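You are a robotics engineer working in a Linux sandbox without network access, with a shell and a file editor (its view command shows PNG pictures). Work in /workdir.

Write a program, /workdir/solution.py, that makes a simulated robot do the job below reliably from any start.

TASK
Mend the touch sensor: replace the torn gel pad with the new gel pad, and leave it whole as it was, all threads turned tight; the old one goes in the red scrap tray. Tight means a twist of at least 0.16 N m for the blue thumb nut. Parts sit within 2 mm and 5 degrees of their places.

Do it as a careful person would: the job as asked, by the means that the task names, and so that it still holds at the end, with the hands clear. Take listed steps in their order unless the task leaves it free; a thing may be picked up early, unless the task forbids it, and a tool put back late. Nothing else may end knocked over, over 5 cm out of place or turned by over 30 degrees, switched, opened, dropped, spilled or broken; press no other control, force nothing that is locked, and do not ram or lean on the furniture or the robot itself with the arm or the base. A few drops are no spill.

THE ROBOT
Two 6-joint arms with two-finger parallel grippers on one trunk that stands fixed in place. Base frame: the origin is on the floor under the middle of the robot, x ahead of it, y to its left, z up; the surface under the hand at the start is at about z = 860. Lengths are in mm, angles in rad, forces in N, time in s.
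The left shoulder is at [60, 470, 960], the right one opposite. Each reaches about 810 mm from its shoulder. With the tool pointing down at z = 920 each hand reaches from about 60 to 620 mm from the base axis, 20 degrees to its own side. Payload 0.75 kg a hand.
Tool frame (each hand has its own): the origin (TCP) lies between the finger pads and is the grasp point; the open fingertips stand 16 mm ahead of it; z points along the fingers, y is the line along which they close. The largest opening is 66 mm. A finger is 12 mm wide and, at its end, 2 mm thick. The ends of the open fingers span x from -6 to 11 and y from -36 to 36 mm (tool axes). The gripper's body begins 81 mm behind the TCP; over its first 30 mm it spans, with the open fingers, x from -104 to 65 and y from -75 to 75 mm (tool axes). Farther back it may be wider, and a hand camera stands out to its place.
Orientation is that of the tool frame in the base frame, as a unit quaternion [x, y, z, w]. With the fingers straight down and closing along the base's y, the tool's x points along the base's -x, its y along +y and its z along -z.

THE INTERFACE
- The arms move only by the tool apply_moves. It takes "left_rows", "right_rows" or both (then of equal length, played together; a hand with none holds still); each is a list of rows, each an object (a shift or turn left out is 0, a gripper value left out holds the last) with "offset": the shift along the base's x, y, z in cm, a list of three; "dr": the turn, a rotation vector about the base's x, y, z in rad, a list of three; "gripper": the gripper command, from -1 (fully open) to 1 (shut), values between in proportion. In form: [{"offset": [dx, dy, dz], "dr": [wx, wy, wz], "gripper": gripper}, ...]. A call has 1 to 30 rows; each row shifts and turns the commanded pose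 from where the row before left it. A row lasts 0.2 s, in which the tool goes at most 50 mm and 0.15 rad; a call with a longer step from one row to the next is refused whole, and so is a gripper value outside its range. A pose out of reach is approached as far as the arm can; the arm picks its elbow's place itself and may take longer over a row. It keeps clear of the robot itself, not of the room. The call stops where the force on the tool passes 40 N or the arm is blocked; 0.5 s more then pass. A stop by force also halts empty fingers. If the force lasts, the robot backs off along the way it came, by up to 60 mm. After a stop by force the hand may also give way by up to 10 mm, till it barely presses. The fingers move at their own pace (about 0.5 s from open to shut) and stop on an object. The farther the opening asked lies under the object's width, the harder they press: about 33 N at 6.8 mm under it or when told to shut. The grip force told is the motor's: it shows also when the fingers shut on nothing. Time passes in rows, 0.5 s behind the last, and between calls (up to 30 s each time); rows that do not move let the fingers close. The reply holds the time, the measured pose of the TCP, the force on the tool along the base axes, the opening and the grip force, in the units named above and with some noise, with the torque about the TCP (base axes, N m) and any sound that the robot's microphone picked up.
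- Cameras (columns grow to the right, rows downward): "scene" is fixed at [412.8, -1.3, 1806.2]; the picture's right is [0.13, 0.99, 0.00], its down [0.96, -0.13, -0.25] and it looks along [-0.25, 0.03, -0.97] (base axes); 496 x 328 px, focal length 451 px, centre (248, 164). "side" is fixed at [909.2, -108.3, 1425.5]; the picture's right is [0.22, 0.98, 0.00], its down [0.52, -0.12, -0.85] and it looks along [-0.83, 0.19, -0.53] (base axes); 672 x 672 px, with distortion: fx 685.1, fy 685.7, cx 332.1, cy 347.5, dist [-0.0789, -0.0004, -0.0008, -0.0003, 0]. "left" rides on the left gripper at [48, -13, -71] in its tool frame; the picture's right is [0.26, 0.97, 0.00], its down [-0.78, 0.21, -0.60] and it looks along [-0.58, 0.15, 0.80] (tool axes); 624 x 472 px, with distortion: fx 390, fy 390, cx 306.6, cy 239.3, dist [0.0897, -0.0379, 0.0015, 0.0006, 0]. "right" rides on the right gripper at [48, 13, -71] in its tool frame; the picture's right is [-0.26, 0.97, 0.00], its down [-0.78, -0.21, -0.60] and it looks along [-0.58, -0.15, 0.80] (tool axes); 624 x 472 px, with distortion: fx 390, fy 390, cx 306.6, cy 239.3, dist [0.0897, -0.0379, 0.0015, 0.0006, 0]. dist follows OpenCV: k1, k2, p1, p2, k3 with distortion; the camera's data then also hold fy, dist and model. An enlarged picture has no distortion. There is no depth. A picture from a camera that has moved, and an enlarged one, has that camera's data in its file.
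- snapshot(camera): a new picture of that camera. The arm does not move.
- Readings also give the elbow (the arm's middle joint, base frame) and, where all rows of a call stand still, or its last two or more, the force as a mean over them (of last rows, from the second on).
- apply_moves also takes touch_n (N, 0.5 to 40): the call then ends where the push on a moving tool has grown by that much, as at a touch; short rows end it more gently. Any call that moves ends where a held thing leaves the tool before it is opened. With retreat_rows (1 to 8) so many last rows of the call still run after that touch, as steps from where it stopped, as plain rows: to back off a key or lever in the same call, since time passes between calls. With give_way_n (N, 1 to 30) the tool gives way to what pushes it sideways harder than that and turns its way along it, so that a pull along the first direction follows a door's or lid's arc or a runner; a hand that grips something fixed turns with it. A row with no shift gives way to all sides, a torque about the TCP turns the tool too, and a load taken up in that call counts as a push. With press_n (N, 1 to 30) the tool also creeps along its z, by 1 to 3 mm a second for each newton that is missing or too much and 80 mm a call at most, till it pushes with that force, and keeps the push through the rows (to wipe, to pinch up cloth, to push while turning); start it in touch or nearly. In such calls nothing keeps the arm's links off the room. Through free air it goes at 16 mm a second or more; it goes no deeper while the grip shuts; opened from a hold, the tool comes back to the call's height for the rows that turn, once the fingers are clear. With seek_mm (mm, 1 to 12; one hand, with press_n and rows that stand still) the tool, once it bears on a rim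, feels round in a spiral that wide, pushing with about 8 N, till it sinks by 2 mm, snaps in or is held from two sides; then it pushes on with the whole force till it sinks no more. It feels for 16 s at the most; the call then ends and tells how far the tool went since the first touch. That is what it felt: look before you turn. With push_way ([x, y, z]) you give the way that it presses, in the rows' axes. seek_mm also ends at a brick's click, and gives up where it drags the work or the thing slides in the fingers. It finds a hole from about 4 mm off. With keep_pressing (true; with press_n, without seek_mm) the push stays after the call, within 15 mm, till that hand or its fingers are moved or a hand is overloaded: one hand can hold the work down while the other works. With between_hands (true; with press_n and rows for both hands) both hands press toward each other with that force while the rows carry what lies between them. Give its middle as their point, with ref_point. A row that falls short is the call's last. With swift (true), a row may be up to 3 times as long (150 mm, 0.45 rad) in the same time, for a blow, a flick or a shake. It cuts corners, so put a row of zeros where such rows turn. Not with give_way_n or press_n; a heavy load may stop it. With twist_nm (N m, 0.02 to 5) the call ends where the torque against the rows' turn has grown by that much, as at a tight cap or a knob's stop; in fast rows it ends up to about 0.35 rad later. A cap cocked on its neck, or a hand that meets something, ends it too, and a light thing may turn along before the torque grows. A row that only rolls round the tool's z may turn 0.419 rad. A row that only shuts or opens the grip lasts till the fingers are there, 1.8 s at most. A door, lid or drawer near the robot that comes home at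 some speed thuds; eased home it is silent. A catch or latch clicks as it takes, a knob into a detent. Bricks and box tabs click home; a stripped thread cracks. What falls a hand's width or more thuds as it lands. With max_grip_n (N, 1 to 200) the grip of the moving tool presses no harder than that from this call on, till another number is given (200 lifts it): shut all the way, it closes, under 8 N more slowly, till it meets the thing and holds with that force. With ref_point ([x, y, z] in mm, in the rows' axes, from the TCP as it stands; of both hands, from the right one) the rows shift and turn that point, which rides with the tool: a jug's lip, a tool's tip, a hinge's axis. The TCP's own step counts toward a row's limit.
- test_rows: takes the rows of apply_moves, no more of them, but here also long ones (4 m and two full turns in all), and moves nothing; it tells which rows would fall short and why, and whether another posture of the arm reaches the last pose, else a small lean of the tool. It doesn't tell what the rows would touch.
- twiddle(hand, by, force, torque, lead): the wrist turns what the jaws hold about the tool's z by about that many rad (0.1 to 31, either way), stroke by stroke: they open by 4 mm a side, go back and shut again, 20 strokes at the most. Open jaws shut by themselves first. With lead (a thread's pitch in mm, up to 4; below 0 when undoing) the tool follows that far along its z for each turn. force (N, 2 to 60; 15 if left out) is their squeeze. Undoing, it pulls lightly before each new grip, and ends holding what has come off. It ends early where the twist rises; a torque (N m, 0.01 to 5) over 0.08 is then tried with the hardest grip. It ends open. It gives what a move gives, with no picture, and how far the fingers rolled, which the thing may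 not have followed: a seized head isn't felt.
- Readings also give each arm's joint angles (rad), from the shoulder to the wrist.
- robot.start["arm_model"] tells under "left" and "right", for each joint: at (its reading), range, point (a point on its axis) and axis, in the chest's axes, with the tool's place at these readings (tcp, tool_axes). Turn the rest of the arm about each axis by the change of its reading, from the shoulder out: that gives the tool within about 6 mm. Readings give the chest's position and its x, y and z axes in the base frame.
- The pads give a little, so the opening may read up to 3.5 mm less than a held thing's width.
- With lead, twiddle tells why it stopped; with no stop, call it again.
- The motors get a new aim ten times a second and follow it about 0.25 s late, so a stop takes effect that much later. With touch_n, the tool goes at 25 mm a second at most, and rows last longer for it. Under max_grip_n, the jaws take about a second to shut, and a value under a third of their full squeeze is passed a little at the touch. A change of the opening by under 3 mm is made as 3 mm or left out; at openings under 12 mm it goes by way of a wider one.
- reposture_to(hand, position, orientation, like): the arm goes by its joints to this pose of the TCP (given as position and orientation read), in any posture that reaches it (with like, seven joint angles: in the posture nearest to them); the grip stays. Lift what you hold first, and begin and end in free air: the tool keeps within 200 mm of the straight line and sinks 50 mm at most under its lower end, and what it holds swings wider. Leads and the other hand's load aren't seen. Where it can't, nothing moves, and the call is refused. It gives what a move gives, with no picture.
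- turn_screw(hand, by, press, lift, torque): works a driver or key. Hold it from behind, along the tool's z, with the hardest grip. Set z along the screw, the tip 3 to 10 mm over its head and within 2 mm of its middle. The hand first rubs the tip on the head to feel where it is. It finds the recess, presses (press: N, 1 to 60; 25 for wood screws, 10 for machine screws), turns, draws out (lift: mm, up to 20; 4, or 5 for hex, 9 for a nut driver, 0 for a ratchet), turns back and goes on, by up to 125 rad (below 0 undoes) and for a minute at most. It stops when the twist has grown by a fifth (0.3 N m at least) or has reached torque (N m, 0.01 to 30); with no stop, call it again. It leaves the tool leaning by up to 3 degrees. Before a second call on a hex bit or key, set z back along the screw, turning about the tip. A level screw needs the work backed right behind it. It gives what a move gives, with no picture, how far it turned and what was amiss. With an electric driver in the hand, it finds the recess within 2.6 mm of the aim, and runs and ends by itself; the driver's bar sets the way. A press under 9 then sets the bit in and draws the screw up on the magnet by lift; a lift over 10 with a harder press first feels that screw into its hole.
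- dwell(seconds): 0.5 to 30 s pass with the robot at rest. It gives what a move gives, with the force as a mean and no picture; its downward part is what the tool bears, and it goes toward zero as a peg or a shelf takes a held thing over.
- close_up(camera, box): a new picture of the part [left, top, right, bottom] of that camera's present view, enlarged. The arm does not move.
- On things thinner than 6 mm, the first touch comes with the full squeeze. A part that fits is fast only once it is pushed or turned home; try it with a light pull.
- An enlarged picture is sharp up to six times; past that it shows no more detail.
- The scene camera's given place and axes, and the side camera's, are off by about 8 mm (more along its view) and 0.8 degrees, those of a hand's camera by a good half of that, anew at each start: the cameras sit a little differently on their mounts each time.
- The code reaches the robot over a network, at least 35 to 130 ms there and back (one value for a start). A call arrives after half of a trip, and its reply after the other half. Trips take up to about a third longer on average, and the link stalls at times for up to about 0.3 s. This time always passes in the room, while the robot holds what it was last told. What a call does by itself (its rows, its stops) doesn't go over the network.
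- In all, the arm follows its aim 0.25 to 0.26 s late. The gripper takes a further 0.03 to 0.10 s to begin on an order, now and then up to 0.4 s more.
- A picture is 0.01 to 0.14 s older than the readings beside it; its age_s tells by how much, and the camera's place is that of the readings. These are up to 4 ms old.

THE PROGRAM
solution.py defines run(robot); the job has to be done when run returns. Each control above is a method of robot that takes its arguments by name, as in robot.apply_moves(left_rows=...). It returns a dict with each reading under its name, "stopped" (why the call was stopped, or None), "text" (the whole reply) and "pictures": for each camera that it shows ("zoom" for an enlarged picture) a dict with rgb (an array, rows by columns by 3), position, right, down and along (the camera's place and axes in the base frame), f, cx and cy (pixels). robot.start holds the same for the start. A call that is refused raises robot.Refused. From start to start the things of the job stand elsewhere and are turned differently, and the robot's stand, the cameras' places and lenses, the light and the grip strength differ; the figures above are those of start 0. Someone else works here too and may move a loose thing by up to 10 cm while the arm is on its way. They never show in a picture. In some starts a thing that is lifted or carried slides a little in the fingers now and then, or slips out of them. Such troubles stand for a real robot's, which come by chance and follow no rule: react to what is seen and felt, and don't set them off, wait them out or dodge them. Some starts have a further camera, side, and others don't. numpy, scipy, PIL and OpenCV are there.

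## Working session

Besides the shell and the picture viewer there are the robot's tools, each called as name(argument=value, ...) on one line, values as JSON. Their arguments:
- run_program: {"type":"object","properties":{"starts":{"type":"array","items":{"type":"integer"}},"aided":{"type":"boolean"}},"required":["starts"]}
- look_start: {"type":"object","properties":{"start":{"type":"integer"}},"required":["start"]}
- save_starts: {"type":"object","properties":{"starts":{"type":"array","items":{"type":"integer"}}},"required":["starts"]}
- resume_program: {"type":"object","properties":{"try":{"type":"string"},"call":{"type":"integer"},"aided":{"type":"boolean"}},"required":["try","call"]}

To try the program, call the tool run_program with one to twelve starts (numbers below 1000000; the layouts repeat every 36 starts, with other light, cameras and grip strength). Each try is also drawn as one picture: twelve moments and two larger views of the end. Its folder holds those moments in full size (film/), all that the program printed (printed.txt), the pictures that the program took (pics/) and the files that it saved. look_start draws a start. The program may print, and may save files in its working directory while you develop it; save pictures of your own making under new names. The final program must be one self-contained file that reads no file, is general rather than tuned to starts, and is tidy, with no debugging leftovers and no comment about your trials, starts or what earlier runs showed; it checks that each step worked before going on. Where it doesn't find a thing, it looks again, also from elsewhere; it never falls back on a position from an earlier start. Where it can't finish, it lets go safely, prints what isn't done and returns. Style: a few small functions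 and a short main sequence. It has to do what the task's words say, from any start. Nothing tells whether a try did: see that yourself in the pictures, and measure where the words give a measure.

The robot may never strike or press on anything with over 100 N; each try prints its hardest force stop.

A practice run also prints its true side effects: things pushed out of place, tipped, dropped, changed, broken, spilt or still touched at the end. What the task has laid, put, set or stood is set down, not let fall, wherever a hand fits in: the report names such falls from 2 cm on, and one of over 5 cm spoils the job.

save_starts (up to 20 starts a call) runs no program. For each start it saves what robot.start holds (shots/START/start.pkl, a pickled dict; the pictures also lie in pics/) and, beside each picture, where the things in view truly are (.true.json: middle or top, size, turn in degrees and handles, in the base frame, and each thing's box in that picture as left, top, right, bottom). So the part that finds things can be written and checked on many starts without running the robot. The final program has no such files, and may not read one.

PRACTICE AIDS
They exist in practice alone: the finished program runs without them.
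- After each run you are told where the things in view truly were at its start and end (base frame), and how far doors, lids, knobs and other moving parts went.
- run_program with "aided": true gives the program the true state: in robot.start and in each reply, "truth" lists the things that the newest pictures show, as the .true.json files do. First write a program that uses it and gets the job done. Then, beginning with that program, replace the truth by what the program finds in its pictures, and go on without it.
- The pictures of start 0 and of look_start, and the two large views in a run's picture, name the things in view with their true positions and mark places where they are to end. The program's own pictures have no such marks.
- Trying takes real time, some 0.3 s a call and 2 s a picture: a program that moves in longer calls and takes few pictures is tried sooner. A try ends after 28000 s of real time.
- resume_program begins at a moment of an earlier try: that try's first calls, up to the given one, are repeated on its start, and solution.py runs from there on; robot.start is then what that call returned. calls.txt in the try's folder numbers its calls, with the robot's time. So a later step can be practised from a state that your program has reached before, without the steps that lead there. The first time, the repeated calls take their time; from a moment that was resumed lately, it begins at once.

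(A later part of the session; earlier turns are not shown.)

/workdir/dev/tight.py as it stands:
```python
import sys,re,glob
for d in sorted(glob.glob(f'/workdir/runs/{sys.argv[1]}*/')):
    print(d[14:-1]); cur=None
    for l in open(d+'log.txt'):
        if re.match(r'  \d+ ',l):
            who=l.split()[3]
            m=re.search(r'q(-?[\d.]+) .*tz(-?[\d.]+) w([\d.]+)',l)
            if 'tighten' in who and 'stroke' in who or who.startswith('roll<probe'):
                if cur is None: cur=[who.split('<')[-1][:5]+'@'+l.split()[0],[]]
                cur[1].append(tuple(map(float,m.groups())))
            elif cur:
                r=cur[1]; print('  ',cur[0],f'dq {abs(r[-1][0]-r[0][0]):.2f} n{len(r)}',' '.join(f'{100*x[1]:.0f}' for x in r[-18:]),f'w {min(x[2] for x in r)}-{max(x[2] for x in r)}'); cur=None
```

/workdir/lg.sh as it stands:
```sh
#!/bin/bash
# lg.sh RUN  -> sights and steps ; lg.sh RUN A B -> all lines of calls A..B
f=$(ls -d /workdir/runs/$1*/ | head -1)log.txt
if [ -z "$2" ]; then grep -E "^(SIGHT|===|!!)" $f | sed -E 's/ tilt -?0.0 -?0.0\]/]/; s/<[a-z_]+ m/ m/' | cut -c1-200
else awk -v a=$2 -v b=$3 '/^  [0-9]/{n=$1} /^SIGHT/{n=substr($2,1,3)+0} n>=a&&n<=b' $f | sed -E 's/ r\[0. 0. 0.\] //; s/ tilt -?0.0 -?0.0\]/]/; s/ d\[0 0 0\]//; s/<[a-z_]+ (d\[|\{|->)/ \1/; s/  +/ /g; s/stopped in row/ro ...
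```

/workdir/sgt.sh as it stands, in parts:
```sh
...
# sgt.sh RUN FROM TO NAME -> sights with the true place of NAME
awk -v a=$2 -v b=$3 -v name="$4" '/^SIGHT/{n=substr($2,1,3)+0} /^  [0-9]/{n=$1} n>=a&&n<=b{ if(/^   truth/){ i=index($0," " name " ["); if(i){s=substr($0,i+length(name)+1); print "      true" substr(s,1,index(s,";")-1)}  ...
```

run_program(starts=[328,335,358,326,360,364,367,370,373,377,380,383])

```text
start 328: the program ran to its end; ended at 1165 s after 864 calls; force stops 0; side effects: none; picture: runs/043_start328/film.png
truly, at the start (base frame, mm): sensor body middle [406.0, 113.0, 900.0], turned -88.0 degrees; gel pad middle [281.0, 81.0, 873.0], turned -156.0 degrees; bezel middle [406.0, 113.0, 930.0], turned -88.0 degrees; blue thumb nut middle [404.0, 156.0, 940.0], turned -88.0 degrees; blue thumb nut middle [408.0, 70.0, 940.0], turned -88.0 degrees; torn gel pad middle [406.0, 113.0, 923.0], turned -88.0 degrees; red scrap tray top [344.0, -126.0, 864.0], turned -87.0 degrees; scrap tray middle [344.0, -126.0, 873.0], turned -87.0 degrees; ink pad middle [540.0, 240.0, 866.0], turned -94.0 degrees; stapler arm middle [551.0, 430.0, 901.0], turned to -0.0 degrees (shut 0.0, open 9.0); rubber stamp middle [540.0, 100.0, 899.0], turned -82.0 degrees; kitchen scale tare button middle [507.0, -142.0, 879.0], slid to -0.0 (shut 0.0, open 2.0); stapler middle [550.0, 430.0, 876.0], turned -15.0 degrees; kitchen scale middle [595.0, -90.0, 869.0], turned -92.0 degrees; mug middle [700.0, 280.0, 907.0], turned 110.0 degrees; pen pot middle [695.0, 110.0, 909.0], turned -90.0 degrees
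truly, at the end (base frame, mm): sensor body middle [400.0, 119.0, 900.0], turned -79.0 degrees; gel pad middle [400.0, 119.0, 923.0], turned 101.0 degrees; bezel middle [401.0, 119.0, 930.0], turned -79.0 degrees; blue thumb nut middle [391.0, 161.0, 940.0], turned -102.0 degrees; blue thumb nut middle [408.0, 77.0, 940.0], turned 95.0 degrees; torn gel pad middle [340.0, -124.0, 877.0], turned -131.0 degrees; red scrap tray top [344.0, -126.0, 864.0], turned -87.0 degrees; spray trigger middle [493.0, -662.0, 1060.0], turned to -0.0 degrees (shut 0.0, open 17.0); spray head middle [493.0, -686.0, 988.0], turned -90.0 degrees; stapler arm middle [551.0, 430.0, 901.0], turned to -0.0 degrees (shut 0.0, open 9.0); spray bottle middle [493.0, -700.0, 959.0], turned -90.0 degrees; stapler middle [550.0, 430.0, 876.0], turned -15.0 degrees; scrap tray middle [344.0, -126.0, 873.0], turned -87.0 degrees
truly, parts that move: stapler arm turns from 0 (shut) to 9 (open) degrees: -0 at the start, -0 to -0 on the way, -0 at the end; kitchen scale tare button slides from 0 (shut) to 2 (open) mm: -0 at the start, -0 to -0 on the way, -0 at the end; spray trigger turns from 0 (shut) to 17 (open) degrees: -0 at the start, -0 to -0 on the way, -0 at the end; top drawer cabinet drawer slides from 0 (shut) to 395 (open) mm: 0 at the start, 0 to 0 on the way, 0 at the end; third drawer cabinet drawer slides from 0 (shut) to 395 (open) mm: 0 at the start, 0 to 0 on the way, 0 at the end
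Trouble: the left hand stopped in row 13 (left hand): the held thing left the tool; the commanded pose is now the measured one
Trouble: the left hand stopped in row 3 (left hand): the held thing left the tool; the commanded pose is now the measured one
The sensor is mended.

start 335: the program ran to its end; ended at 1041 s after 826 calls; force stops 0; side effects: none; picture: runs/043_start335/film.png
truly, at the start (base frame, mm): sensor body middle [344.0, 46.0, 900.0], turned -110.0 degrees; gel pad middle [458.0, 178.0, 873.0], turned 61.0 degrees; bezel middle [344.0, 46.0, 930.0], turned -110.0 degrees; blue thumb nut middle [359.0, 86.0, 940.0], turned -110.0 degrees; blue thumb nut middle [329.0, 6.0, 940.0], turned -110.0 degrees; torn gel pad middle [344.0, 46.0, 923.0], turned -110.0 degrees; red scrap tray top [383.0, -142.0, 864.0], turned -69.0 degrees; scrap tray middle [383.0, -142.0, 873.0], turned -69.0 degrees; kitchen scale tare button middle [557.0, -92.0, 879.0], slid to -0.0 (shut 0.0, open 2.0); rubber stamp middle [590.0, 150.0, 899.0], turned -82.0 degrees; kitchen scale middle [645.0, -40.0, 869.0], turned -92.0 degrees; ink pad middle [590.0, 290.0, 866.0], turned -94.0 degrees
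truly, at the end (base frame, mm): sensor body middle [336.0, 41.0, 900.0], turned -109.0 degrees; gel pad middle [336.0, 41.0, 923.0], turned 70.0 degrees; bezel middle [336.0, 40.0, 930.0], turned -110.0 degrees; blue thumb nut middle [350.0, 81.0, 940.0], turned -174.0 degrees; blue thumb nut middle [322.0, 0.0, 940.0], turned -165.0 degrees; torn gel pad middle [384.0, -139.0, 877.0], turned -136.0 degrees; red scrap tray top [383.0, -142.0, 864.0], turned -69.0 degrees; spray trigger middle [543.0, -612.0, 1060.0], turned to -0.0 degrees (shut 0.0, open 17.0); spray head middle [543.0, -636.0, 988.0], turned -90.0 degrees; spray bottle middle [543.0, -650.0, 959.0], turned -90.0 degrees; stapler arm middle [601.0, 480.0, 901.0], turned to -0.0 degrees (shut 0.0, open 9.0); scrap tray middle [383.0, -142.0, 873.0], turned -69.0 degrees; stapler middle [600.0, 480.0, 876.0], turned -15.0 degrees
truly, parts that move: kitchen scale tare button slides from 0 (shut) to 2 (open) mm: -0 at the start, -0 to -0 on the way, -0 at the end; stapler arm turns from 0 (shut) to 9 (open) degrees: -0 at the start, -0 to -0 on the way, -0 at the end; spray trigger turns from 0 (shut) to 17 (open) degrees: -0 at the start, -0 to -0 on the way, -0 at the end
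Trouble: the nut has slid in the fingers
The sensor is mended.

start 358: the program ran to its end; ended at 993 s after 758 calls; force stops 0; side effects: none; picture: runs/043_start358/film.png
truly, at the start (base frame, mm): sensor body middle [313.0, 227.0, 900.0], turned -114.0 degrees; gel pad middle [427.0, -46.0, 873.0], turned -49.0 degrees; bezel middle [313.0, 227.0, 930.0], turned -114.0 degrees; blue thumb nut middle [331.0, 266.0, 940.0], turned -114.0 degrees; blue thumb nut middle [295.0, 188.0, 940.0], turned -114.0 degrees; torn gel pad middle [313.0, 227.0, 923.0], turned -114.0 degrees; red scrap tray top [311.0, -14.0, 864.0], turned 74.0 degrees; spray trigger middle [493.0, -612.0, 1060.0], turned to -0.0 degrees (shut 0.0, open 17.0); spray head middle [493.0, -636.0, 988.0], turned -90.0 degrees; ink pad middle [540.0, 290.0, 866.0], turned -94.0 degrees; stapler arm middle [551.0, 480.0, 901.0], turned to -0.0 degrees (shut 0.0, open 9.0); spray bottle middle [493.0, -650.0, 959.0], turned -90.0 degrees; rubber stamp middle [540.0, 150.0, 899.0], turned -82.0 degrees; stapler middle [550.0, 480.0, 876.0], turned -15.0 degrees; scrap tray middle [311.0, -14.0, 873.0], turned 74.0 degrees; mug middle [700.0, 330.0, 907.0], turned 110.0 degrees
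truly, at the end (base frame, mm): sensor body middle [307.0, 227.0, 900.0], turned -115.0 degrees; gel pad middle [307.0, 227.0, 923.0], turned -115.0 degrees; bezel middle [307.0, 227.0, 930.0], turned -115.0 degrees; blue thumb nut middle [325.0, 266.0, 940.0], turned -180.0 degrees; blue thumb nut middle [289.0, 188.0, 940.0], turned 174.0 degrees; torn gel pad middle [307.0, -12.0, 877.0], turned -61.0 degrees; red scrap tray top [311.0, -14.0, 864.0], turned 74.0 degrees; spray trigger middle [493.0, -612.0, 1060.0], turned to -0.0 degrees (shut 0.0, open 17.0); spray head middle [493.0, -636.0, 988.0], turned -90.0 degrees; spray bottle middle [493.0, -650.0, 959.0], turned -90.0 degrees; stapler arm middle [551.0, 480.0, 901.0], turned to -0.0 degrees (shut 0.0, open 9.0); stapler middle [550.0, 480.0, 876.0], turned -15.0 degrees; ink pad middle [540.0, 290.0, 866.0], turned -94.0 degrees
truly, parts that move: spray trigger turns from 0 (shut) to 17 (open) degrees: -0 at the start, -0 to -0 on the way, -0 at the end; stapler arm turns from 0 (shut) to 9 (open) degrees: -0 at the start, -0 to -0 on the way, -0 at the end; kitchen scale tare button slides from 0 (shut) to 2 (open) mm: -0 at the start, -0 to -0 on the way, -0 at the end
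The sensor is mended.

start 326: the program ran to its end; ended at 1023 s after 764 calls; force stops 0; side effects: none; picture: runs/043_start326/film.png
truly, at the start (base frame, mm): sensor body middle [439.0, 77.0, 900.0], turned -123.0 degrees; gel pad middle [367.0, 224.0, 873.0], turned 34.0 degrees; bezel middle [439.0, 77.0, 930.0], turned -123.0 degrees; blue thumb nut middle [462.0, 113.0, 940.0], turned -123.0 degrees; blue thumb nut middle [415.0, 41.0, 940.0], turned -123.0 degrees; torn gel pad middle [439.0, 77.0, 923.0], turned -123.0 degrees; red scrap tray top [342.0, -103.0, 864.0], turned -96.0 degrees; scrap tray middle [342.0, -103.0, 873.0], turned -96.0 degrees; kitchen scale tare button middle [557.0, -42.0, 879.0], slid to -0.0 (shut 0.0, open 2.0); rubber stamp middle [590.0, 200.0, 899.0], turned -82.0 degrees; kitchen scale middle [645.0, 10.0, 869.0], turned -92.0 degrees; ink pad middle [590.0, 340.0, 866.0], turned -94.0 degrees
truly, at the end (base frame, mm): sensor body middle [434.0, 84.0, 900.0], turned -123.0 degrees; gel pad middle [434.0, 83.0, 923.0], turned 56.0 degrees; bezel middle [434.0, 84.0, 930.0], turned -124.0 degrees; blue thumb nut middle [458.0, 120.0, 940.0], turned 168.0 degrees; blue thumb nut middle [410.0, 48.0, 940.0], turned 114.0 degrees; torn gel pad middle [334.0, -93.0, 877.0], turned -59.0 degrees; red scrap tray top [342.0, -103.0, 864.0], turned -96.0 degrees; spray trigger middle [543.0, -562.0, 1060.0], turned to -0.0 degrees (shut 0.0, open 17.0); spray head middle [543.0, -586.0, 988.0], turned -90.0 degrees; spray bottle middle [543.0, -600.0, 959.0], turned -90.0 degrees
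truly, parts that move: kitchen scale tare button slides from 0 (shut) to 2 (open) mm: -0 at the start, -0 to -0 on the way, -0 at the end; stapler arm turns from 0 (shut) to 9 (open) degrees: -0 at the start, -0 to -0 on the way, -0 at the end; spray trigger turns from 0 (shut) to 17 (open) degrees: -0 at the start, -0 to -0 on the way, -0 at the end
The sensor is mended.

start 360: the program ran to its end; ended at 1168 s after 856 calls; force stops 0; side effects: none; picture: runs/043_start360/film.png
truly, at the start (base frame, mm): sensor body middle [323.0, 59.0, 900.0], turned -112.0 degrees; gel pad middle [405.0, 241.0, 873.0], turned -85.0 degrees; bezel middle [323.0, 59.0, 930.0], turned -112.0 degrees; blue thumb nut middle [338.0, 99.0, 940.0], turned -112.0 degrees; blue thumb nut middle [307.0, 19.0, 940.0], turned -112.0 degrees; torn gel pad middle [323.0, 59.0, 923.0], turned -112.0 degrees; red scrap tray top [298.0, -195.0, 864.0], turned -63.0 degrees; scrap tray middle [298.0, -195.0, 873.0], turned -63.0 degrees; kitchen scale tare button middle [507.0, -142.0, 879.0], slid to -0.0 (shut 0.0, open 2.0); rubber stamp middle [540.0, 100.0, 899.0], turned -82.0 degrees; ink pad middle [540.0, 240.0, 866.0], turned -94.0 degrees; kitchen scale middle [595.0, -90.0, 869.0], turned -92.0 degrees; stapler arm middle [551.0, 430.0, 901.0], turned to -0.0 degrees (shut 0.0, open 9.0); stapler middle [550.0, 430.0, 876.0], turned -15.0 degrees
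truly, at the end (base frame, mm): sensor body middle [313.0, 53.0, 900.0], turned -109.0 degrees; gel pad middle [313.0, 53.0, 923.0], turned -109.0 degrees; bezel middle [313.0, 53.0, 930.0], turned -110.0 degrees; blue thumb nut middle [326.0, 94.0, 940.0], turned 149.0 degrees; blue thumb nut middle [299.0, 12.0, 940.0], turned -179.0 degrees; torn gel pad middle [294.0, -196.0, 877.0], turned -122.0 degrees; red scrap tray top [298.0, -195.0, 864.0], turned -63.0 degrees; spray bottle middle [493.0, -700.0, 959.0], turned -90.0 degrees; stapler arm middle [551.0, 430.0, 901.0], turned to -0.0 degrees (shut 0.0, open 9.0); scrap tray middle [298.0, -195.0, 873.0], turned -63.0 degrees; stapler middle [550.0, 430.0, 876.0], turned -15.0 degrees
truly, parts that move: kitchen scale tare button slides from 0 (shut) to 2 (open) mm: -0 at the start, -0 to -0 on the way, -0 at the end; stapler arm turns from 0 (shut) to 9 (open) degrees: -0 at the start, -0 to -0 on the way, -0 at the end; top drawer cabinet drawer slides from 0 (shut) to 395 (open) mm: 0 at the start, 0 to 0 on the way, 0 at the end
Trouble: the new pad does not go in
Trouble: the new pad does not go in
Trouble: the new pad does not go in
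Trouble: the sensor is not where it was
The sensor is mended.

start 364: the program ran to its end; ended at 1045 s after 752 calls; force stops 0; side effects: none; picture: runs/043_start364/film.png
truly, at the start (base frame, mm): sensor body middle [406.0, 113.0, 900.0], turned -88.0 degrees; gel pad middle [281.0, 81.0, 873.0], turned -156.0 degrees; bezel middle [406.0, 113.0, 930.0], turned -88.0 degrees; blue thumb nut middle [404.0, 156.0, 940.0], turned -88.0 degrees; blue thumb nut middle [408.0, 70.0, 940.0], turned -88.0 degrees; torn gel pad middle [406.0, 113.0, 923.0], turned -88.0 degrees; red scrap tray top [344.0, -126.0, 864.0], turned -87.0 degrees; scrap tray middle [344.0, -126.0, 873.0], turned -87.0 degrees; kitchen scale tare button middle [507.0, -142.0, 879.0], slid to -0.0 (shut 0.0, open 2.0); rubber stamp middle [540.0, 100.0, 899.0], turned -82.0 degrees; kitchen scale middle [595.0, -90.0, 869.0], turned -92.0 degrees; ink pad middle [540.0, 240.0, 866.0], turned -94.0 degrees; stapler arm middle [551.0, 430.0, 901.0], turned to -0.0 degrees (shut 0.0, open 9.0)
truly, at the end (base frame, mm): sensor body middle [383.0, 115.0, 900.0], turned -83.0 degrees; gel pad middle [383.0, 115.0, 923.0], turned -83.0 degrees; bezel middle [383.0, 115.0, 930.0], turned 97.0 degrees; blue thumb nut middle [378.0, 158.0, 940.0], turned -106.0 degrees; blue thumb nut middle [388.0, 73.0, 940.0], turned -99.0 degrees; torn gel pad middle [336.0, -125.0, 877.0], turned 51.0 degrees; red scrap tray top [343.0, -126.0, 864.0], turned -87.0 degrees; spray trigger middle [493.0, -662.0, 1060.0], turned to -0.0 degrees (shut 0.0, open 17.0); spray head middle [493.0, -686.0, 988.0], turned -90.0 degrees; stapler arm middle [551.0, 430.0, 901.0],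 turned to -0.0 degrees (shut 0.0, open 9.0); spray bottle middle [493.0, -700.0, 959.0], turned -90.0 degrees; stapler middle [550.0, 430.0, 876.0], turned -15.0 degrees; ink pad middle [540.0, 240.0, 866.0], turned -94.0 degrees; scrap tray middle [343.0, -126.0, 873.0], turned -87.0 degrees
truly, parts that move: kitchen scale tare button slides from 0 (shut) to 2 (open) mm: -0 at the start, -0 to -0 on the way, -0 at the end; stapler arm turns from 0 (shut) to 9 (open) degrees: -0 at the start, -0 to -0 on the way, -0 at the end; spray trigger turns from 0 (shut) to 17 (open) degrees: -0 at the start, -0 to -0 on the way, -0 at the end
Trouble: the left hand stopped in row 1 (left hand): the held thing left the tool; the commanded pose is now the measured one
The sensor is mended.

start 367: the program ran to its end; ended at 1230 s after 923 calls; force stops 0; side effects: none; picture: runs/043_start367/film.png
truly, at the start (base frame, mm): sensor body middle [389.0, 27.0, 900.0], turned -67.0 degrees; gel pad middle [412.0, 151.0, 873.0], turned 51.0 degrees; bezel middle [389.0, 27.0, 930.0], turned -67.0 degrees; blue thumb nut middle [372.0, 67.0, 940.0], turned -67.0 degrees; blue thumb nut middle [406.0, -12.0, 940.0], turned -67.0 degrees; torn gel pad middle [389.0, 27.0, 923.0], turned -67.0 degrees; red scrap tray top [294.0, -190.0, 864.0], turned -92.0 degrees; scrap tray middle [294.0, -190.0, 873.0], turned -92.0 degrees; kitchen scale tare button middle [507.0, -142.0, 879.0], slid to -0.0 (shut 0.0, open 2.0); rubber stamp middle [540.0, 100.0, 899.0], turned -82.0 degrees; ink pad middle [540.0, 240.0, 866.0], turned -94.0 degrees; kitchen scale middle [595.0, -90.0, 869.0], turned -92.0 degrees
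truly, at the end (base frame, mm): sensor body middle [380.0, 32.0, 900.0], turned -66.0 degrees; gel pad middle [380.0, 32.0, 923.0], turned 114.0 degrees; bezel middle [380.0, 32.0, 930.0], turned -66.0 degrees; blue thumb nut middle [363.0, 71.0, 940.0], turned -91.0 degrees; blue thumb nut middle [398.0, -7.0, 940.0], turned -55.0 degrees; torn gel pad middle [290.0, -189.0, 877.0], turned -132.0 degrees; red scrap tray top [294.0, -190.0, 864.0], turned -92.0 degrees; spray trigger middle [493.0, -662.0, 1060.0], turned to -0.0 degrees (shut 0.0, open 17.0); spray head middle [493.0, -686.0, 988.0], turned -90.0 degrees; stapler arm middle [551.0, 430.0, 901.0], turned to -0.0 degrees (shut 0.0, open 9.0); spray bottle middle [493.0, -700.0, 959.0], turned -90.0 degrees; scrap tray middle [294.0, -190.0, 873.0], turned -92.0 degrees; stapler middle [550.0, 430.0, 876.0], turned -15.0 degrees
truly, parts that move: kitchen scale tare button slides from 0 (shut) to 2 (open) mm: -0 at the start, -0 to -0 on the way, -0 at the end; stapler arm turns from 0 (shut) to 9 (open) degrees: -0 at the start, -0 to -0 on the way, -0 at the end; spray trigger turns from 0 (shut) to 17 (open) degrees: -0 at the start, -0 to -0 on the way, -0 at the end
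Trouble: the left hand stopped in row 8 (left hand): the held thing left the tool; the commanded pose is now the measured one
Trouble: the left hand stopped in row 1 (left hand): the held thing left the tool; the commanded pose is now the measured one
The sensor is mended.

start 370: the program ran to its end; ended at 1252 s after 918 calls; force stops 0; side effects: none; picture: runs/043_start370/film.png
truly, at the start (base frame, mm): sensor body middle [319.0, 4.0, 900.0], turned -120.0 degrees; gel pad middle [386.0, 151.0, 873.0], turned 28.0 degrees; bezel middle [319.0, 4.0, 930.0], turned -120.0 degrees; blue thumb nut middle [341.0, 41.0, 940.0], turned -120.0 degrees; blue thumb nut middle [298.0, -33.0, 940.0], turned -120.0 degrees; torn gel pad middle [319.0, 4.0, 923.0], turned -120.0 degrees; red scrap tray top [324.0, -174.0, 864.0], turned -119.0 degrees; scrap tray middle [324.0, -174.0, 873.0], turned -119.0 degrees; kitchen scale tare button middle [507.0, -142.0, 879.0], slid to -0.0 (shut 0.0, open 2.0); rubber stamp middle [540.0, 100.0, 899.0], turned -82.0 degrees; ink pad middle [540.0, 240.0, 866.0], turned -94.0 degrees; kitchen scale middle [595.0, -90.0, 869.0], turned -92.0 degrees; notepad middle [600.0, -320.0, 864.0], turned -87.0 degrees
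truly, at the end (base frame, mm): sensor body middle [311.0, 9.0, 900.0], turned -120.0 degrees; gel pad middle [311.0, 9.0, 923.0], turned 60.0 degrees; bezel middle [311.0, 8.0, 930.0], turned -120.0 degrees; blue thumb nut middle [332.0, 46.0, 940.0], turned 176.0 degrees; blue thumb nut middle [290.0, -29.0, 940.0], turned -130.0 degrees; torn gel pad middle [327.0, -167.0, 877.0], turned -129.0 degrees; red scrap tray top [324.0, -174.0, 864.0], turned -119.0 degrees; spray trigger middle [493.0, -662.0, 1060.0], turned to -0.0 degrees (shut 0.0, open 17.0); spray head middle [493.0, -686.0, 988.0], turned -90.0 degrees; stapler arm middle [551.0, 430.0, 901.0], turned to -0.0 degrees (shut 0.0, open 9.0); spray bottle middle [493.0, -700.0, 959.0], turned -90.0 degrees; scrap tray middle [324.0, -174.0, 873.0], turned -119.0 degrees; stapler middle [550.0, 430.0, 876.0], turned -15.0 degrees
truly, parts that move: kitchen scale tare button slides from 0 (shut) to 2 (open) mm: -0 at the start, -0 to -0 on the way, -0 at the end; stapler arm turns from 0 (shut) to 9 (open) degrees: -0 at the start, -0 to -0 on the way, -0 at the end; spray trigger turns from 0 (shut) to 17 (open) degrees: -0 at the start, -0 to -0 on the way, -0 at the end
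Trouble: the new pad is not where it was
Trouble: the new pad does not sit in its place
Trouble: the nut has slid in the fingers
The sensor is mended.

start 373: the program ran to its end; ended at 1134 s after 832 calls; force stops 0; side effects: none; picture: runs/043_start373/film.png
truly, at the start (base frame, mm): sensor body middle [468.0, 142.0, 900.0], turned -48.0 degrees; gel pad middle [481.0, 258.0, 873.0], turned 85.0 degrees; bezel middle [468.0, 142.0, 930.0], turned -48.0 degrees; blue thumb nut middle [439.0, 174.0, 940.0], turned -48.0 degrees; blue thumb nut middle [496.0, 110.0, 940.0], turned -48.0 degrees; torn gel pad middle [468.0, 142.0, 923.0], turned -48.0 degrees; red scrap tray top [419.0, -88.0, 864.0], turned 6.0 degrees; scrap tray middle [419.0, -88.0, 873.0], turned 6.0 degrees; ink pad middle [640.0, 240.0, 866.0], turned -94.0 degrees; rubber stamp middle [640.0, 100.0, 899.0], turned -82.0 degrees; kitchen scale tare button middle [607.0, -142.0, 879.0], slid to -0.0 (shut 0.0, open 2.0); stapler arm middle [651.0, 430.0, 901.0], turned to -0.0 degrees (shut 0.0, open 9.0); stapler middle [650.0, 430.0, 876.0], turned -15.0 degrees
truly, at the end (base frame, mm): sensor body middle [463.0, 146.0, 900.0], turned -46.0 degrees; gel pad middle [463.0, 147.0, 923.0], turned 134.0 degrees; bezel middle [463.0, 148.0, 930.0], turned -46.0 degrees; blue thumb nut middle [433.0, 177.0, 940.0], turned -17.0 degrees; blue thumb nut middle [493.0, 116.0, 940.0], turned -94.0 degrees; torn gel pad middle [419.0, -97.0, 877.0], turned -137.0 degrees; red scrap tray top [419.0, -92.0, 864.0], turned 5.0 degrees; spray head middle [593.0, -686.0, 988.0], turned -90.0 degrees
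truly, parts that move: kitchen scale tare button slides from 0 (shut) to 2 (open) mm: -0 at the start, -0 to -0 on the way, -0 at the end; stapler arm turns from 0 (shut) to 9 (open) degrees: -0 at the start, -0 to -0 on the way, -0 at the end
The sensor is mended.

start 377: the program ran to its end; ended at 1084 s after 834 calls; force stops 0; side effects: none; picture: runs/043_start377/film.png
truly, at the start (base frame, mm): sensor body middle [385.0, 52.0, 900.0], turned -39.0 degrees; gel pad middle [414.0, 178.0, 873.0], turned -47.0 degrees; bezel middle [385.0, 52.0, 930.0], turned -39.0 degrees; blue thumb nut middle [351.0, 79.0, 940.0], turned -39.0 degrees; blue thumb nut middle [418.0, 25.0, 940.0], turned -39.0 degrees; torn gel pad middle [385.0, 52.0, 923.0], turned -39.0 degrees; red scrap tray top [384.0, -201.0, 864.0], turned -91.0 degrees; scrap tray middle [384.0, -201.0, 873.0], turned -91.0 degrees; kitchen scale tare button middle [507.0, -142.0, 879.0], slid to -0.0 (shut 0.0, open 2.0); rubber stamp middle [540.0, 100.0, 899.0], turned -82.0 degrees; ink pad middle [540.0, 240.0, 866.0], turned -94.0 degrees; kitchen scale middle [595.0, -90.0, 869.0], turned -92.0 degrees; stapler arm middle [551.0, 430.0, 901.0], turned to -0.0 degrees (shut 0.0, open 9.0); stapler middle [550.0, 430.0, 876.0], turned -15.0 degrees; pen pot middle [695.0, 110.0, 909.0], turned -90.0 degrees
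truly, at the end (base frame, mm): sensor body middle [367.0, 59.0, 900.0], turned -38.0 degrees; gel pad middle [367.0, 58.0, 923.0], turned -38.0 degrees; bezel middle [367.0, 58.0, 930.0], turned -38.0 degrees; blue thumb nut middle [333.0, 85.0, 940.0], turned -129.0 degrees; blue thumb nut middle [401.0, 33.0, 940.0], turned 22.0 degrees; torn gel pad middle [382.0, -202.0, 877.0], turned -138.0 degrees; red scrap tray top [384.0, -201.0, 864.0], turned -91.0 degrees; stapler arm middle [551.0, 430.0, 901.0], turned to -0.0 degrees (shut 0.0, open 9.0); spray bottle middle [493.0, -700.0, 959.0], turned -90.0 degrees; scrap tray middle [384.0, -201.0, 873.0], turned -91.0 degrees; stapler middle [550.0, 430.0, 876.0], turned -15.0 degrees
truly, parts that move: kitchen scale tare button slides from 0 (shut) to 2 (open) mm: -0 at the start, -0 to -0 on the way, -0 at the end; stapler arm turns from 0 (shut) to 9 (open) degrees: -0 at the start, -0 to -0 on the way, -0 at the end; top drawer cabinet drawer slides from 0 (shut) to 395 (open) mm: 0 at the start, 0 to 0 on the way, 0 at the end
Trouble: the nut does not sit in its place
The sensor is mended.

start 380: the program ran to its end; ended at 1173 s after 906 calls; force stops 0; side effects: none; picture: runs/043_start380/film.png
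truly, at the start (base frame, mm): sensor body middle [464.0, 72.0, 900.0], turned -83.0 degrees; gel pad middle [451.0, 188.0, 873.0], turned -122.0 degrees; bezel middle [464.0, 72.0, 930.0], turned -83.0 degrees; blue thumb nut middle [459.0, 115.0, 940.0], turned -83.0 degrees; blue thumb nut middle [470.0, 30.0, 940.0], turned -83.0 degrees; torn gel pad middle [464.0, 72.0, 923.0], turned -83.0 degrees; red scrap tray top [436.0, -105.0, 864.0], turned -70.0 degrees; scrap tray middle [436.0, -105.0, 873.0], turned -70.0 degrees; rubber stamp middle [640.0, 100.0, 899.0], turned -82.0 degrees; kitchen scale tare button middle [607.0, -142.0, 879.0], slid to -0.0 (shut 0.0, open 2.0); ink pad middle [640.0, 240.0, 866.0], turned -94.0 degrees
truly, at the end (base frame, mm): sensor body middle [471.0, 75.0, 900.0], turned -84.0 degrees; gel pad middle [471.0, 75.0, 923.0], turned 96.0 degrees; bezel middle [471.0, 75.0, 930.0], turned -84.0 degrees; blue thumb nut middle [466.0, 118.0, 940.0], turned -104.0 degrees; blue thumb nut middle [475.0, 32.0, 940.0], turned -78.0 degrees; torn gel pad middle [436.0, -104.0, 877.0], turned 43.0 degrees; red scrap tray top [436.0, -105.0, 864.0], turned -70.0 degrees; spray head middle [593.0, -686.0, 988.0], turned -90.0 degrees
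truly, parts that move: kitchen scale tare button slides from 0 (shut) to 2 (open) mm: -0 at the start, -0 to -0 on the way, -0 at the end; stapler arm turns from 0 (shut) to 9 (open) degrees: -0 at the start, -0 to -0 on the way, -0 at the end
Trouble: the new pad does not go in
Trouble: the nut does not sit in its place
The sensor is mended.

start 383: the program ran to its end; ended at 977 s after 799 calls; force stops 0; side effects: none; picture: runs/043_start383/film.png
truly, at the start (base frame, mm): sensor body middle [427.0, 83.0, 900.0], turned -146.0 degrees; gel pad middle [437.0, 331.0, 873.0], turned 84.0 degrees; bezel middle [427.0, 83.0, 930.0], turned -146.0 degrees; blue thumb nut middle [463.0, 107.0, 940.0], turned -146.0 degrees; blue thumb nut middle [392.0, 59.0, 940.0], turned -146.0 degrees; torn gel pad middle [427.0, 83.0, 923.0], turned -146.0 degrees; red scrap tray top [358.0, -139.0, 864.0], turned -88.0 degrees; scrap tray middle [358.0, -139.0, 873.0], turned -88.0 degrees; ink pad middle [590.0, 240.0, 866.0], turned -94.0 degrees; rubber stamp middle [590.0, 100.0, 899.0], turned -82.0 degrees; kitchen scale tare button middle [557.0, -142.0, 879.0], slid to -0.0 (shut 0.0, open 2.0); stapler arm middle [601.0, 430.0, 901.0], turned to -0.0 degrees (shut 0.0, open 9.0); stapler middle [600.0, 430.0, 876.0], turned -15.0 degrees; kitchen scale middle [645.0, -90.0, 869.0], turned -92.0 degrees; mug middle [750.0, 280.0, 907.0], turned 110.0 degrees
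truly, at the end (base frame, mm): sensor body middle [428.0, 89.0, 900.0], turned -145.0 degrees; gel pad middle [428.0, 89.0, 923.0], turned 35.0 degrees; bezel middle [428.0, 88.0, 930.0], turned -145.0 degrees; blue thumb nut middle [463.0, 114.0, 940.0], turned 116.0 degrees; blue thumb nut middle [392.0, 65.0, 940.0], turned 126.0 degrees; torn gel pad middle [350.0, -134.0, 877.0], turned 46.0 degrees; red scrap tray top [358.0, -138.0, 864.0], turned -88.0 degrees; spray trigger middle [543.0, -662.0, 1060.0], turned to -0.0 degrees (shut 0.0, open 17.0); spray head middle [543.0, -686.0, 988.0], turned -90.0 degrees; spray bottle middle [543.0, -700.0, 959.0], turned -90.0 degrees; stapler arm middle [601.0, 430.0, 901.0], turned to -0.0 degrees (shut 0.0, open 9.0); scrap tray middle [358.0, -138.0, 873.0], turned -88.0 degrees
truly, parts that move: kitchen scale tare button slides from 0 (shut) to 2 (open) mm: -0 at the start, -0 to -0 on the way, -0 at the end; stapler arm turns from 0 (shut) to 9 (open) degrees: -0 at the start, -0 to -0 on the way, -0 at the end; spray trigger turns from 0 (shut) to 17 (open) degrees: -0 at the start, -0 to -0 on the way, -0 at the end
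The sensor is mended.
```

```bash
cd /workdir; python3 dev/tight.py 043 | cut -c1-130; for s in 328 364 367; do echo "== $s"; grep -B2 -E "^!! Trouble" runs/043_start$s/log.txt | sed -E 's/  +/ /g' | cut -c1-230; done
```

```text
043_start326
   tight@666 dq 1.05 n13 9 11 10 11 11 14 16 15 18 13 20 19 23 w 19.8-20.2
   tight@697 dq 0.27 n5 12 18 17 21 22 w 21.2-21.2
   tight@713 dq 0.38 n3 11 11 33 w 19.8-20.9
   tight@729 dq 0.46 n8 25 25 23 26 27 31 30 33 w 19.8-19.8
043_start328
   tight@759 dq 2.23 n21 6 5 7 7 10 13 16 16 13 11 16 15 20 17 14 12 -11 22 w 19.7-21.2
   tight@793 dq 0.60 n10 11 14 17 18 17 18 17 15 19 22 w 19.7-19.7
   tight@815 dq 0.00 n1 38 w 19.7-19.7
   tight@830 dq 0.25 n5 27 23 29 30 38 w 19.7-19.9
043_start335
   tight@734 dq 1.49 n16 4 5 9 12 9 10 11 12 13 19 19 13 18 19 20 23 w 19.8-19.8
   tight@760 dq 0.11 n3 17 16 26 w 19.8-19.8
   tight@774 dq 0.18 n4 30 29 31 32 w 19.8-19.8
   tight@792 dq 0.39 n6 -6 27 28 27 27 32 w 19.8-19.8
043_start358
   tight@691 dq 0.71 n10 10 12 13 11 18 16 21 20 18 22 w 20.6-20.6
   tight@714 dq 0.56 n7 19 12 -3 14 19 17 23 w 19.7-21.2
   tight@731 dq 0.06 n2 29 38 w 20.0-20.0
   tight@748 dq 0.18 n4 26 25 30 33 w 20.0-20.0
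043_start360
   tight@769 dq 0.98 n13 10 9 9 14 12 14 18 16 17 17 18 20 24 w 21.1-21.1
   tight@793 dq 0.14 n2 6 23 w 19.8-19.8
   tight@805 dq 0.30 n6 24 29 31 31 31 32 w 19.8-19.8
   tight@825 dq 0.17 n2 6 35 w 19.8-19.8
043_start364
   tight@687 dq 1.39 n17 5 10 9 9 15 10 14 15 11 16 19 21 19 21 21 21 25 w 19.7-19.9
   tight@715 dq 0.00 n1 22 w 21.2-21.2
   tight@725 dq 0.00 n1 34 w 19.7-19.7
   tight@740 dq 0.37 n6 20 23 29 26 27 34 w 21.1-21.1
043_start367
   tight@831 dq 0.72 n11 11 14 17 12 18 13 18 16 18 21 22 w 20.5-20.5
   tight@854 dq 0.21 n4 16 13 16 24 w 19.8-19.8
   tight@870 dq 0.00 n1 32 w 19.8-19.8
   tight@886 dq 0.61 n7 12 10 28 26 27 30 32 w 19.8-21.1
043_start370
   tight@825 dq 1.17 n14 9 4 13 9 11 11 17 15 16 15 20 19 19 24 w 20.5-20.9
   tight@851 dq 0.42 n7 16 10 18 18 17 21 25 w 19.8-19.8
   tight@868 dq 0.40 n5 3 20 30 31 33 w 19.8-20.1
   tight@887 dq 0.11 n3 28 28 32 w 20.9-20.9
043_start373
   tight@732 dq 1.60 n17 6 7 8 7 6 11 12 12 10 13 17 19 20 19 21 21 32 w 19.8-20.0
   tight@762 dq 0.53 n7 9 10 13 17 14 15 22 w 19.8-19.8
   tight@780 dq 0.09 n2 21 32 w 19.8-19.8
   tight@796 dq 0.35 n6 20 29 27 29 26 35 w 19.8-19.8
043_start377
   tight@753 dq 0.00 n1 25 w 19.7-19.7
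   tight@766 dq 0.00 n1 30 w 20.8-20.8
   tight@777 dq 0.29 n5 21 29 25 27 35 w 19.7-20.0
   tight@796 dq 0.59 n6 31 28 19 12 17 40 w 20.0-21.3
043_start380
   tight@769 dq 0.97 n13 9 10 6 14 16 16 15 14 19 21 18 20 26 w 19.9-19.9
   tight@793 dq 0.36 n7 19 14 18 20 20 18 23 w 19.9-19.9
   tight@814 dq 0.25 n3 -8 23 33 w 19.9-20.7
   tight@833 dq 0.81 n11 28 30 30 30 27 28 20 1 23 26 32 w 19.9-21.4
043_start383
   tight@697 dq 1.60 n16 4 5 8 8 8 12 8 11 9 16 14 15 17 19 17 23 w 19.7-19.8
   tight@724 dq 0.80 n11 9 15 12 13 11 20 15 20 19 20 30 w 19.7-19.8
   tight@746 dq 0.14 n3 23 30 36 w 19.7-19.8
   tight@762 dq 0.44 n8 23 27 27 28 28 29 31 35 w 19.8-19.8
== 328
 84 t124 l jaws<shut_on<grip_nut d[0 0 0] r[0. 0. 0.] {'max_grip_n': 200} -> p[402.9 61.5 85.1] z[-2.6 3.4] q-2.52 f[-0.9 -0.3 -1.2] tz0.03 w21.0 g33.3 
 85 t128 l roll<stroke<undo d[0. 0. 0.] r[ 5. -8.5 288.7] -> p[401.6 60.5 86.2] z[-2.3 3.3] q2.21 f[-4.1 4.3 -0.7] tz0.01 w0.0 g25.8 stopped in row 13 (left hand): the held thing left the tool; the commanded pose is now the measur
!! Trouble: the left hand stopped in row 13 (left hand): the held thing left the tool; the commanded pose is now the measured one
--
 103 t152 l roll<stroke<undo d[0. 0. 0.] r[ 8.4 -11.3 288. ] -> p[416. 66.1 84.5] z[-1.1 1.7] q2.51 f[ 5.3 -5.6 7.6] tz-0.01 w19.5 g33.1 
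 104 t154 l back_off<lift_off<undo d[ 0. 0. 21.] r[0. 0. 0.] -> p[415.7 69.9 99.8] z[-1.3 2.4] q2.52 f[ 4.3 -5.2 1.5] tz-0.03 w0.0 g26.2 stopped in row 3 (left hand): the held thing left the tool; the commanded pose is now the mea
!! Trouble: the left hand stopped in row 3 (left hand): the held thing left the tool; the commanded pose is now the measured one
== 364
 252 t339 l roll<travel<set_down d[0. 0. 0.] r[ 1.9 -2.2 37.8] -> p[407.6 116.3 138.7] z[-3.7 4.2] q-0.00 f[-1.6 2. -1.2] tz-0.01 w43.2 g33.2 
 253 t340 l move<travel<set_down d[-82.8 168.4 -13.7] r[-1.7 -0.9 10.7] -> p[405.1 121.5 132.8] z[-4.3 4.6] q0.00 f[-4.2 4.3 -1.6] tz-0.04 w0.0 g25.7 stopped in row 1 (left hand): the held thing left the tool; the commanded pose i
!! Trouble: the left hand stopped in row 1 (left hand): the held thing left the tool; the commanded pose is now the measured one
== 367
 279 t369 l jaws<shut_on<reach_round d[0 0 0] r[0. 0. 0.] {'max_grip_n': 200} -> p[333.7 91.5 67. ] z[-0.5 1.7] q-0.23 f[ 0.5 -1.9 1.9] tz-0.01 w43.1 g32.7 
 280 t370 l take<stow<attempt d[ 0. 0. 35.] r[0. 0. 0.] -> p[331.9 94.7 83.1] z[-1.6 3.2] q-0.23 f[ 0.2 -0.2 -3.4] tz-0.03 w0.0 g24.3 stopped in row 8 (left hand): the held thing left the tool; the commanded pose is now the measur
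!! Trouble: the left hand stopped in row 8 (left hand): the held thing left the tool; the commanded pose is now the measured one
--
 302 t398 l take<stow<attempt d[ 0. 0. 35.] r[0. 0. 0.] -> p[330.7 92.9 90.9] z[-0.6 2.6] q-0.21 f[-1.8 1. -2.9] tz0.01 w44.0 g0.1 
 303 t399 l move<rise<travel d[ 0. 0. 40.1] r[0.9 0.8 0.1] -> p[330.8 93.3 94.4] z[-0.7 2.8] q-0.21 f[-1.5 0.8 -2.5] tz-0.02 w0.0 g26.1 stopped in row 1 (left hand): the held thing left the tool; the commanded pose is now the meas
!! Trouble: the left hand stopped in row 1 (left hand): the held thing left the tool; the commanded pose is now the measured one
```

```bash
cd /workdir; for s in 360 370 377 380; do echo "== $s"; ./lg.sh 043_start$s | grep -B2 -A3 -E "^!! Trouble" | sed -E 's/  +/ /g; s/ skew \[[^]]*\]//' | cut -c1-170; done; grep -h "cpu" runs/043*/log.txt | sort | uniq -c | sort -rn | head -5
```

```text
== 360
SIGHT 341_sensor offer<fit m [0.82, 0.96] [330.0 61.7 -1.7 yaw 63.7] moved [ 3.8 0.9 -0.4] grip [-2.2 0.2 27. ] tilt [ 0.3 -0.9]
SIGHT 346_sensor offer<fit m [0.75, 0.96] [329.7 62.2 -1.8 yaw 63.7] moved [-0.3 0.5 -0.1] grip [-2.1 0.2 26.8] tilt [ 0.1 -0.7]
!! Trouble: the new pad does not go in
SIGHT 359_sensor look_over<offer m [0.76, 0.92] [326.2 60.8 -1.8 yaw 63.7] moved [-3.5 -1.3 -0. ] grip [-2.2 0.2 26.9] tilt [ 0.3 -0.6]
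SIGHT 363_sensor offer<fit m [0.83, 0.96] [329.7 61.7 -1.8 yaw 63.7] moved [ 3.5 0.9 -0. ] grip [-2. 0.2 26.9] tilt [-0.4 -0.9]
SIGHT 368_sensor offer<fit m [0.81, 0.98] [329.8 61.9 -1.9 yaw 63.6] moved [ 0.2 0.2 -0.1] grip [-2. 0.3 26.9] tilt [-0.5 -1. ]
!! Trouble: the new pad does not go in
SIGHT 383_sensor look_over<offer m [0.78, 0.9] [326.4 60.6 -1.1 yaw 63.7] moved [-3.4 -1.3 0.8] grip [-1.4 0.2 26.8] tilt [-2.8 -0.7]
SIGHT 387_sensor offer<fit m [0.81, 0.95] [329.8 62.5 -2.7 yaw 63.6] moved [ 3.3 1.8 -1.6] grip [-1.2 0.2 26.8] tilt [-3.8 -1. ]
SIGHT 393_sensor offer<fit m [0.8, 0.98] [329.5 62.5 -2.8 yaw 63.6] moved [-0.2 0. -0.1] grip [-1.2 0.3 26.9] tilt [-4. -1.]
!! Trouble: the new pad does not go in
SIGHT 406_sensor look_over<offer m [0.78, 0.92] [326.6 60.5 -1.2 yaw 63.7] moved [-2.9 -2. 1.6] grip [-1. 0.1 26.8] tilt [-4.6 -0.3]
SIGHT 410_sensor offer<fit m [0.79, 0.95] [329.6 62.7 -3.1 yaw 63.6] moved [ 3. 2.2 -1.9] grip [-0.9 0.1 26.6] tilt [-4.9 -0.4]
SIGHT 416_sensor offer<fit m [0.8, 0.97] [329.1 62.9 -3.2 yaw 63.5] moved [-0.5 0.2 -0.1] grip [-0.8 0.1 26.6] tilt [-5. -0.5]
--
SIGHT 550_sensor offer<start_nut m [0.96, 0.77] [326.2 60.6 -2.3 yaw 64.2] moved [-0. 0.6 0. ] grip [-2.5 0.4 21.1] tilt [ 2.7 -0.2]
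SIGHT 571_sensor look_over<start_nut m [0.17, 0.68] [326.2 60.6 -2.3 yaw 64.2] moved [0. 0. 0.]
!! Trouble: the sensor is not where it was
SIGHT 575_sensor look_over<hunt m [0.17, 0.77] [301.9 51.9 -3.0 yaw 82.9] moved [-24.3 -8.7 -0.7]
SIGHT 577_sensor look_over<pull_near m [0.9] [303.3 49.7 -2.8 yaw 83.0] moved [ 1.4 -2.2 0.2]
SIGHT 581_sensor grip_nut<run_down m [0.65] [303.7 50.6 -2.1 yaw 82.6] moved [0.4 0.9 0.7]
== 370
SIGHT 360_new_pad look_over<reach_round m [1.0] [381.0 153.1 0.3 yaw 27.6] moved [-2.9 -1.1 0.3]
SIGHT 365_new_pad reach_round<take m [0.09] [381.0 153.1 0.3 yaw 27.6] moved [0. 0. 0.]
!! Trouble: the new pad is not where it was
SIGHT 375_new_pad look_over<reach_round m [0.26, 0.93, 0.5, 0.46, 0.52, 0.58, 0.93, 0.94, 0.49, 0.46, 0.5, 0.58, 0.73, 0.4, 0.32, 0.45, 0.35, 0.19, 0.88, 0.96] [324.6 164
!! cpu 22.3 before move<travel<look_over
SIGHT 377_new_pad look_over<reach_round m [0.93, 0.93, 0.64, 0.55, 0.63, 0.57, 0.75, 0.27, 0.35, 0.33, 0.31, 0.2, 0.51, 0.87] [324.3 163.9 0.5 yaw 29.9] moved [-0.3 -0.6 
--
SIGHT 417_sensor check_seat<check_seat m [0.74] [297.5 52.5 0.3 yaw 60.7] moved [-0.1 -0.1 0.4]
SIGHT 417_seat new pad m 0.43 0.72 off [0.2 0.1 3.1] tilt [-4.5 -2.3]
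!! Trouble: the new pad does not sit in its place
SIGHT 423_new_pad look_over<hunt m [0.93, 0.33, 0.28, 0.31, 0.39, 0.32, 0.55, 0.89, 0.66, 0.95] [297.0 54.7 53.9 yaw 60.7 tilt -5.2 -9.7] moved [-0.6 2. 0.5]
!! cpu 12.7 before jaws<reach_round<take
SIGHT 426_new_pad look_over<reach_round m [0.95] [296.8 54.9 53.8 yaw 60.7 tilt -5.3 -9.7] moved [-0.2 0.2 -0.1]
--
SIGHT 522_nut reach_round<take m [1.0] [335.7 210.4 0.3 yaw -48.7] moved [-0.3 -0.2 2.4]
SIGHT 532_sensor look_over<offer m [1.0, 0.94] [294.7 50.8 0.3 yaw 60.5] moved [-0.1 -2.9 0.2] grip [-3.7 0.2 19.2] tilt [-0.1 -0. ]
!! Trouble: the nut has slid in the fingers
SIGHT 544_nut set_down<park m [1.0] [370.5 179.9 0.7 yaw -48.0] moved [-1.5 -0.3 -0. ]
SIGHT 549_nut look_over<reach_round m [0.98] [372.2 179.6 -2.1 yaw -52.2] moved [ 1.8 -0.3 -2.8]
SIGHT 554_nut reach_round<take m [1.0] [370.6 180.0 0.2 yaw -52.7] moved [-1.6 0.3 2.3]
== 377
SIGHT 553_sensor check_seat<check_seat m [0.75] [307.3 82.8 -1.5 yaw 138.3] moved [ 0.1 -0. -0.1]
SIGHT 553_seat nut m 0.24 0.72 off [ 0. -3. 3.7] tilt [-1.3 -0.7]
!! Trouble: the nut does not sit in its place
SIGHT 557_sensor look_over<recover m [0.68, 0.68] [307.6 83.2 -1.2 yaw 138.3] moved [0.3 0.4 0.2]
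SIGHT 559_nut look_over<hunt m [0.85, 0.35, 0.47, 0.44, 0.52, 0.25, 0.92, 0.39, 0.48, 0.52, 0.5, 0.28, 0.9, 0.78, 0.84] [275.5 111.8 78.5 yaw 138.3] moved [-1.7 -1.8 -3. 
!! cpu 7.9 before move<travel<look_over
== 380
SIGHT 387_sensor offer<fit m [0.85, 0.97] [346.1 88.0 2.1 yaw 93.4] moved [1.6 0. 0.9] grip [-0. 0.1 26.2] tilt [ 0.1 -0.4]
SIGHT 394_sensor offer<fit m [0.85, 0.98] [346.0 87.6 1.9 yaw 93.5] moved [-0.1 -0.4 -0.2] grip [ 0. 0.2 26.2] tilt [-0. -0.6]
!! Trouble: the new pad does not go in
SIGHT 410_sensor look_over<offer m [0.77, 0.94] [344.4 87.9 1.3 yaw 93.5] moved [-1.6 0.3 -0.6] grip [-0.5 0. 27.2] tilt [2.2 0.1]
SIGHT 414_sensor offer<fit m [0.83, 0.99] [345.9 88.0 2.3 yaw 93.4] moved [1.5 0.1 1. ] grip [-0.5 0.2 27.2] tilt [ 2.2 -0.7]
SIGHT 420_sensor offer<fit m [0.83, 0.97] [345.9 88.1 2.2 yaw 93.5] moved [-0.1 0.1 -0.1] grip [-0.4 0.2 27.1] tilt [ 2.1 -0.8]
--
SIGHT 521_sensor check_seat<check_seat m [0.85] [335.3 80.7 2.1 yaw 103.3] moved [-0. 0.1 -0.1]
SIGHT 521_seat nut m 0.36 0.36 off [0.9 1.5 2.6] tilt [ 0.4 -0.1]
!! Trouble: the nut does not sit in its place
SIGHT 525_sensor look_over<recover m [0.82] [335.7 80.1 2.4 yaw 103.4] moved [ 0.4 -0.6 0.3]
SIGHT 527_nut look_over<hunt m [0.93, 0.37, 0.49, 0.53, 0.54, 0.34, 0.92, 0.87, 0.92] [345.7 38.3 81.8 yaw 103.4] moved [ 2.2 -1.1 -2.2]
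!! cpu 4.2 before jaws<reach_round<take
      2 !! cpu 4.1 before jaws<reach_round<take
      1 !! cpu 7.9 before move<travel<look_over
      1 !! cpu 4.6 before jaws<reach_round<take
      1 !! cpu 4.5 before roll<travel<look_over
      1 !! cpu 4.3 before roll<travel<look_over
```

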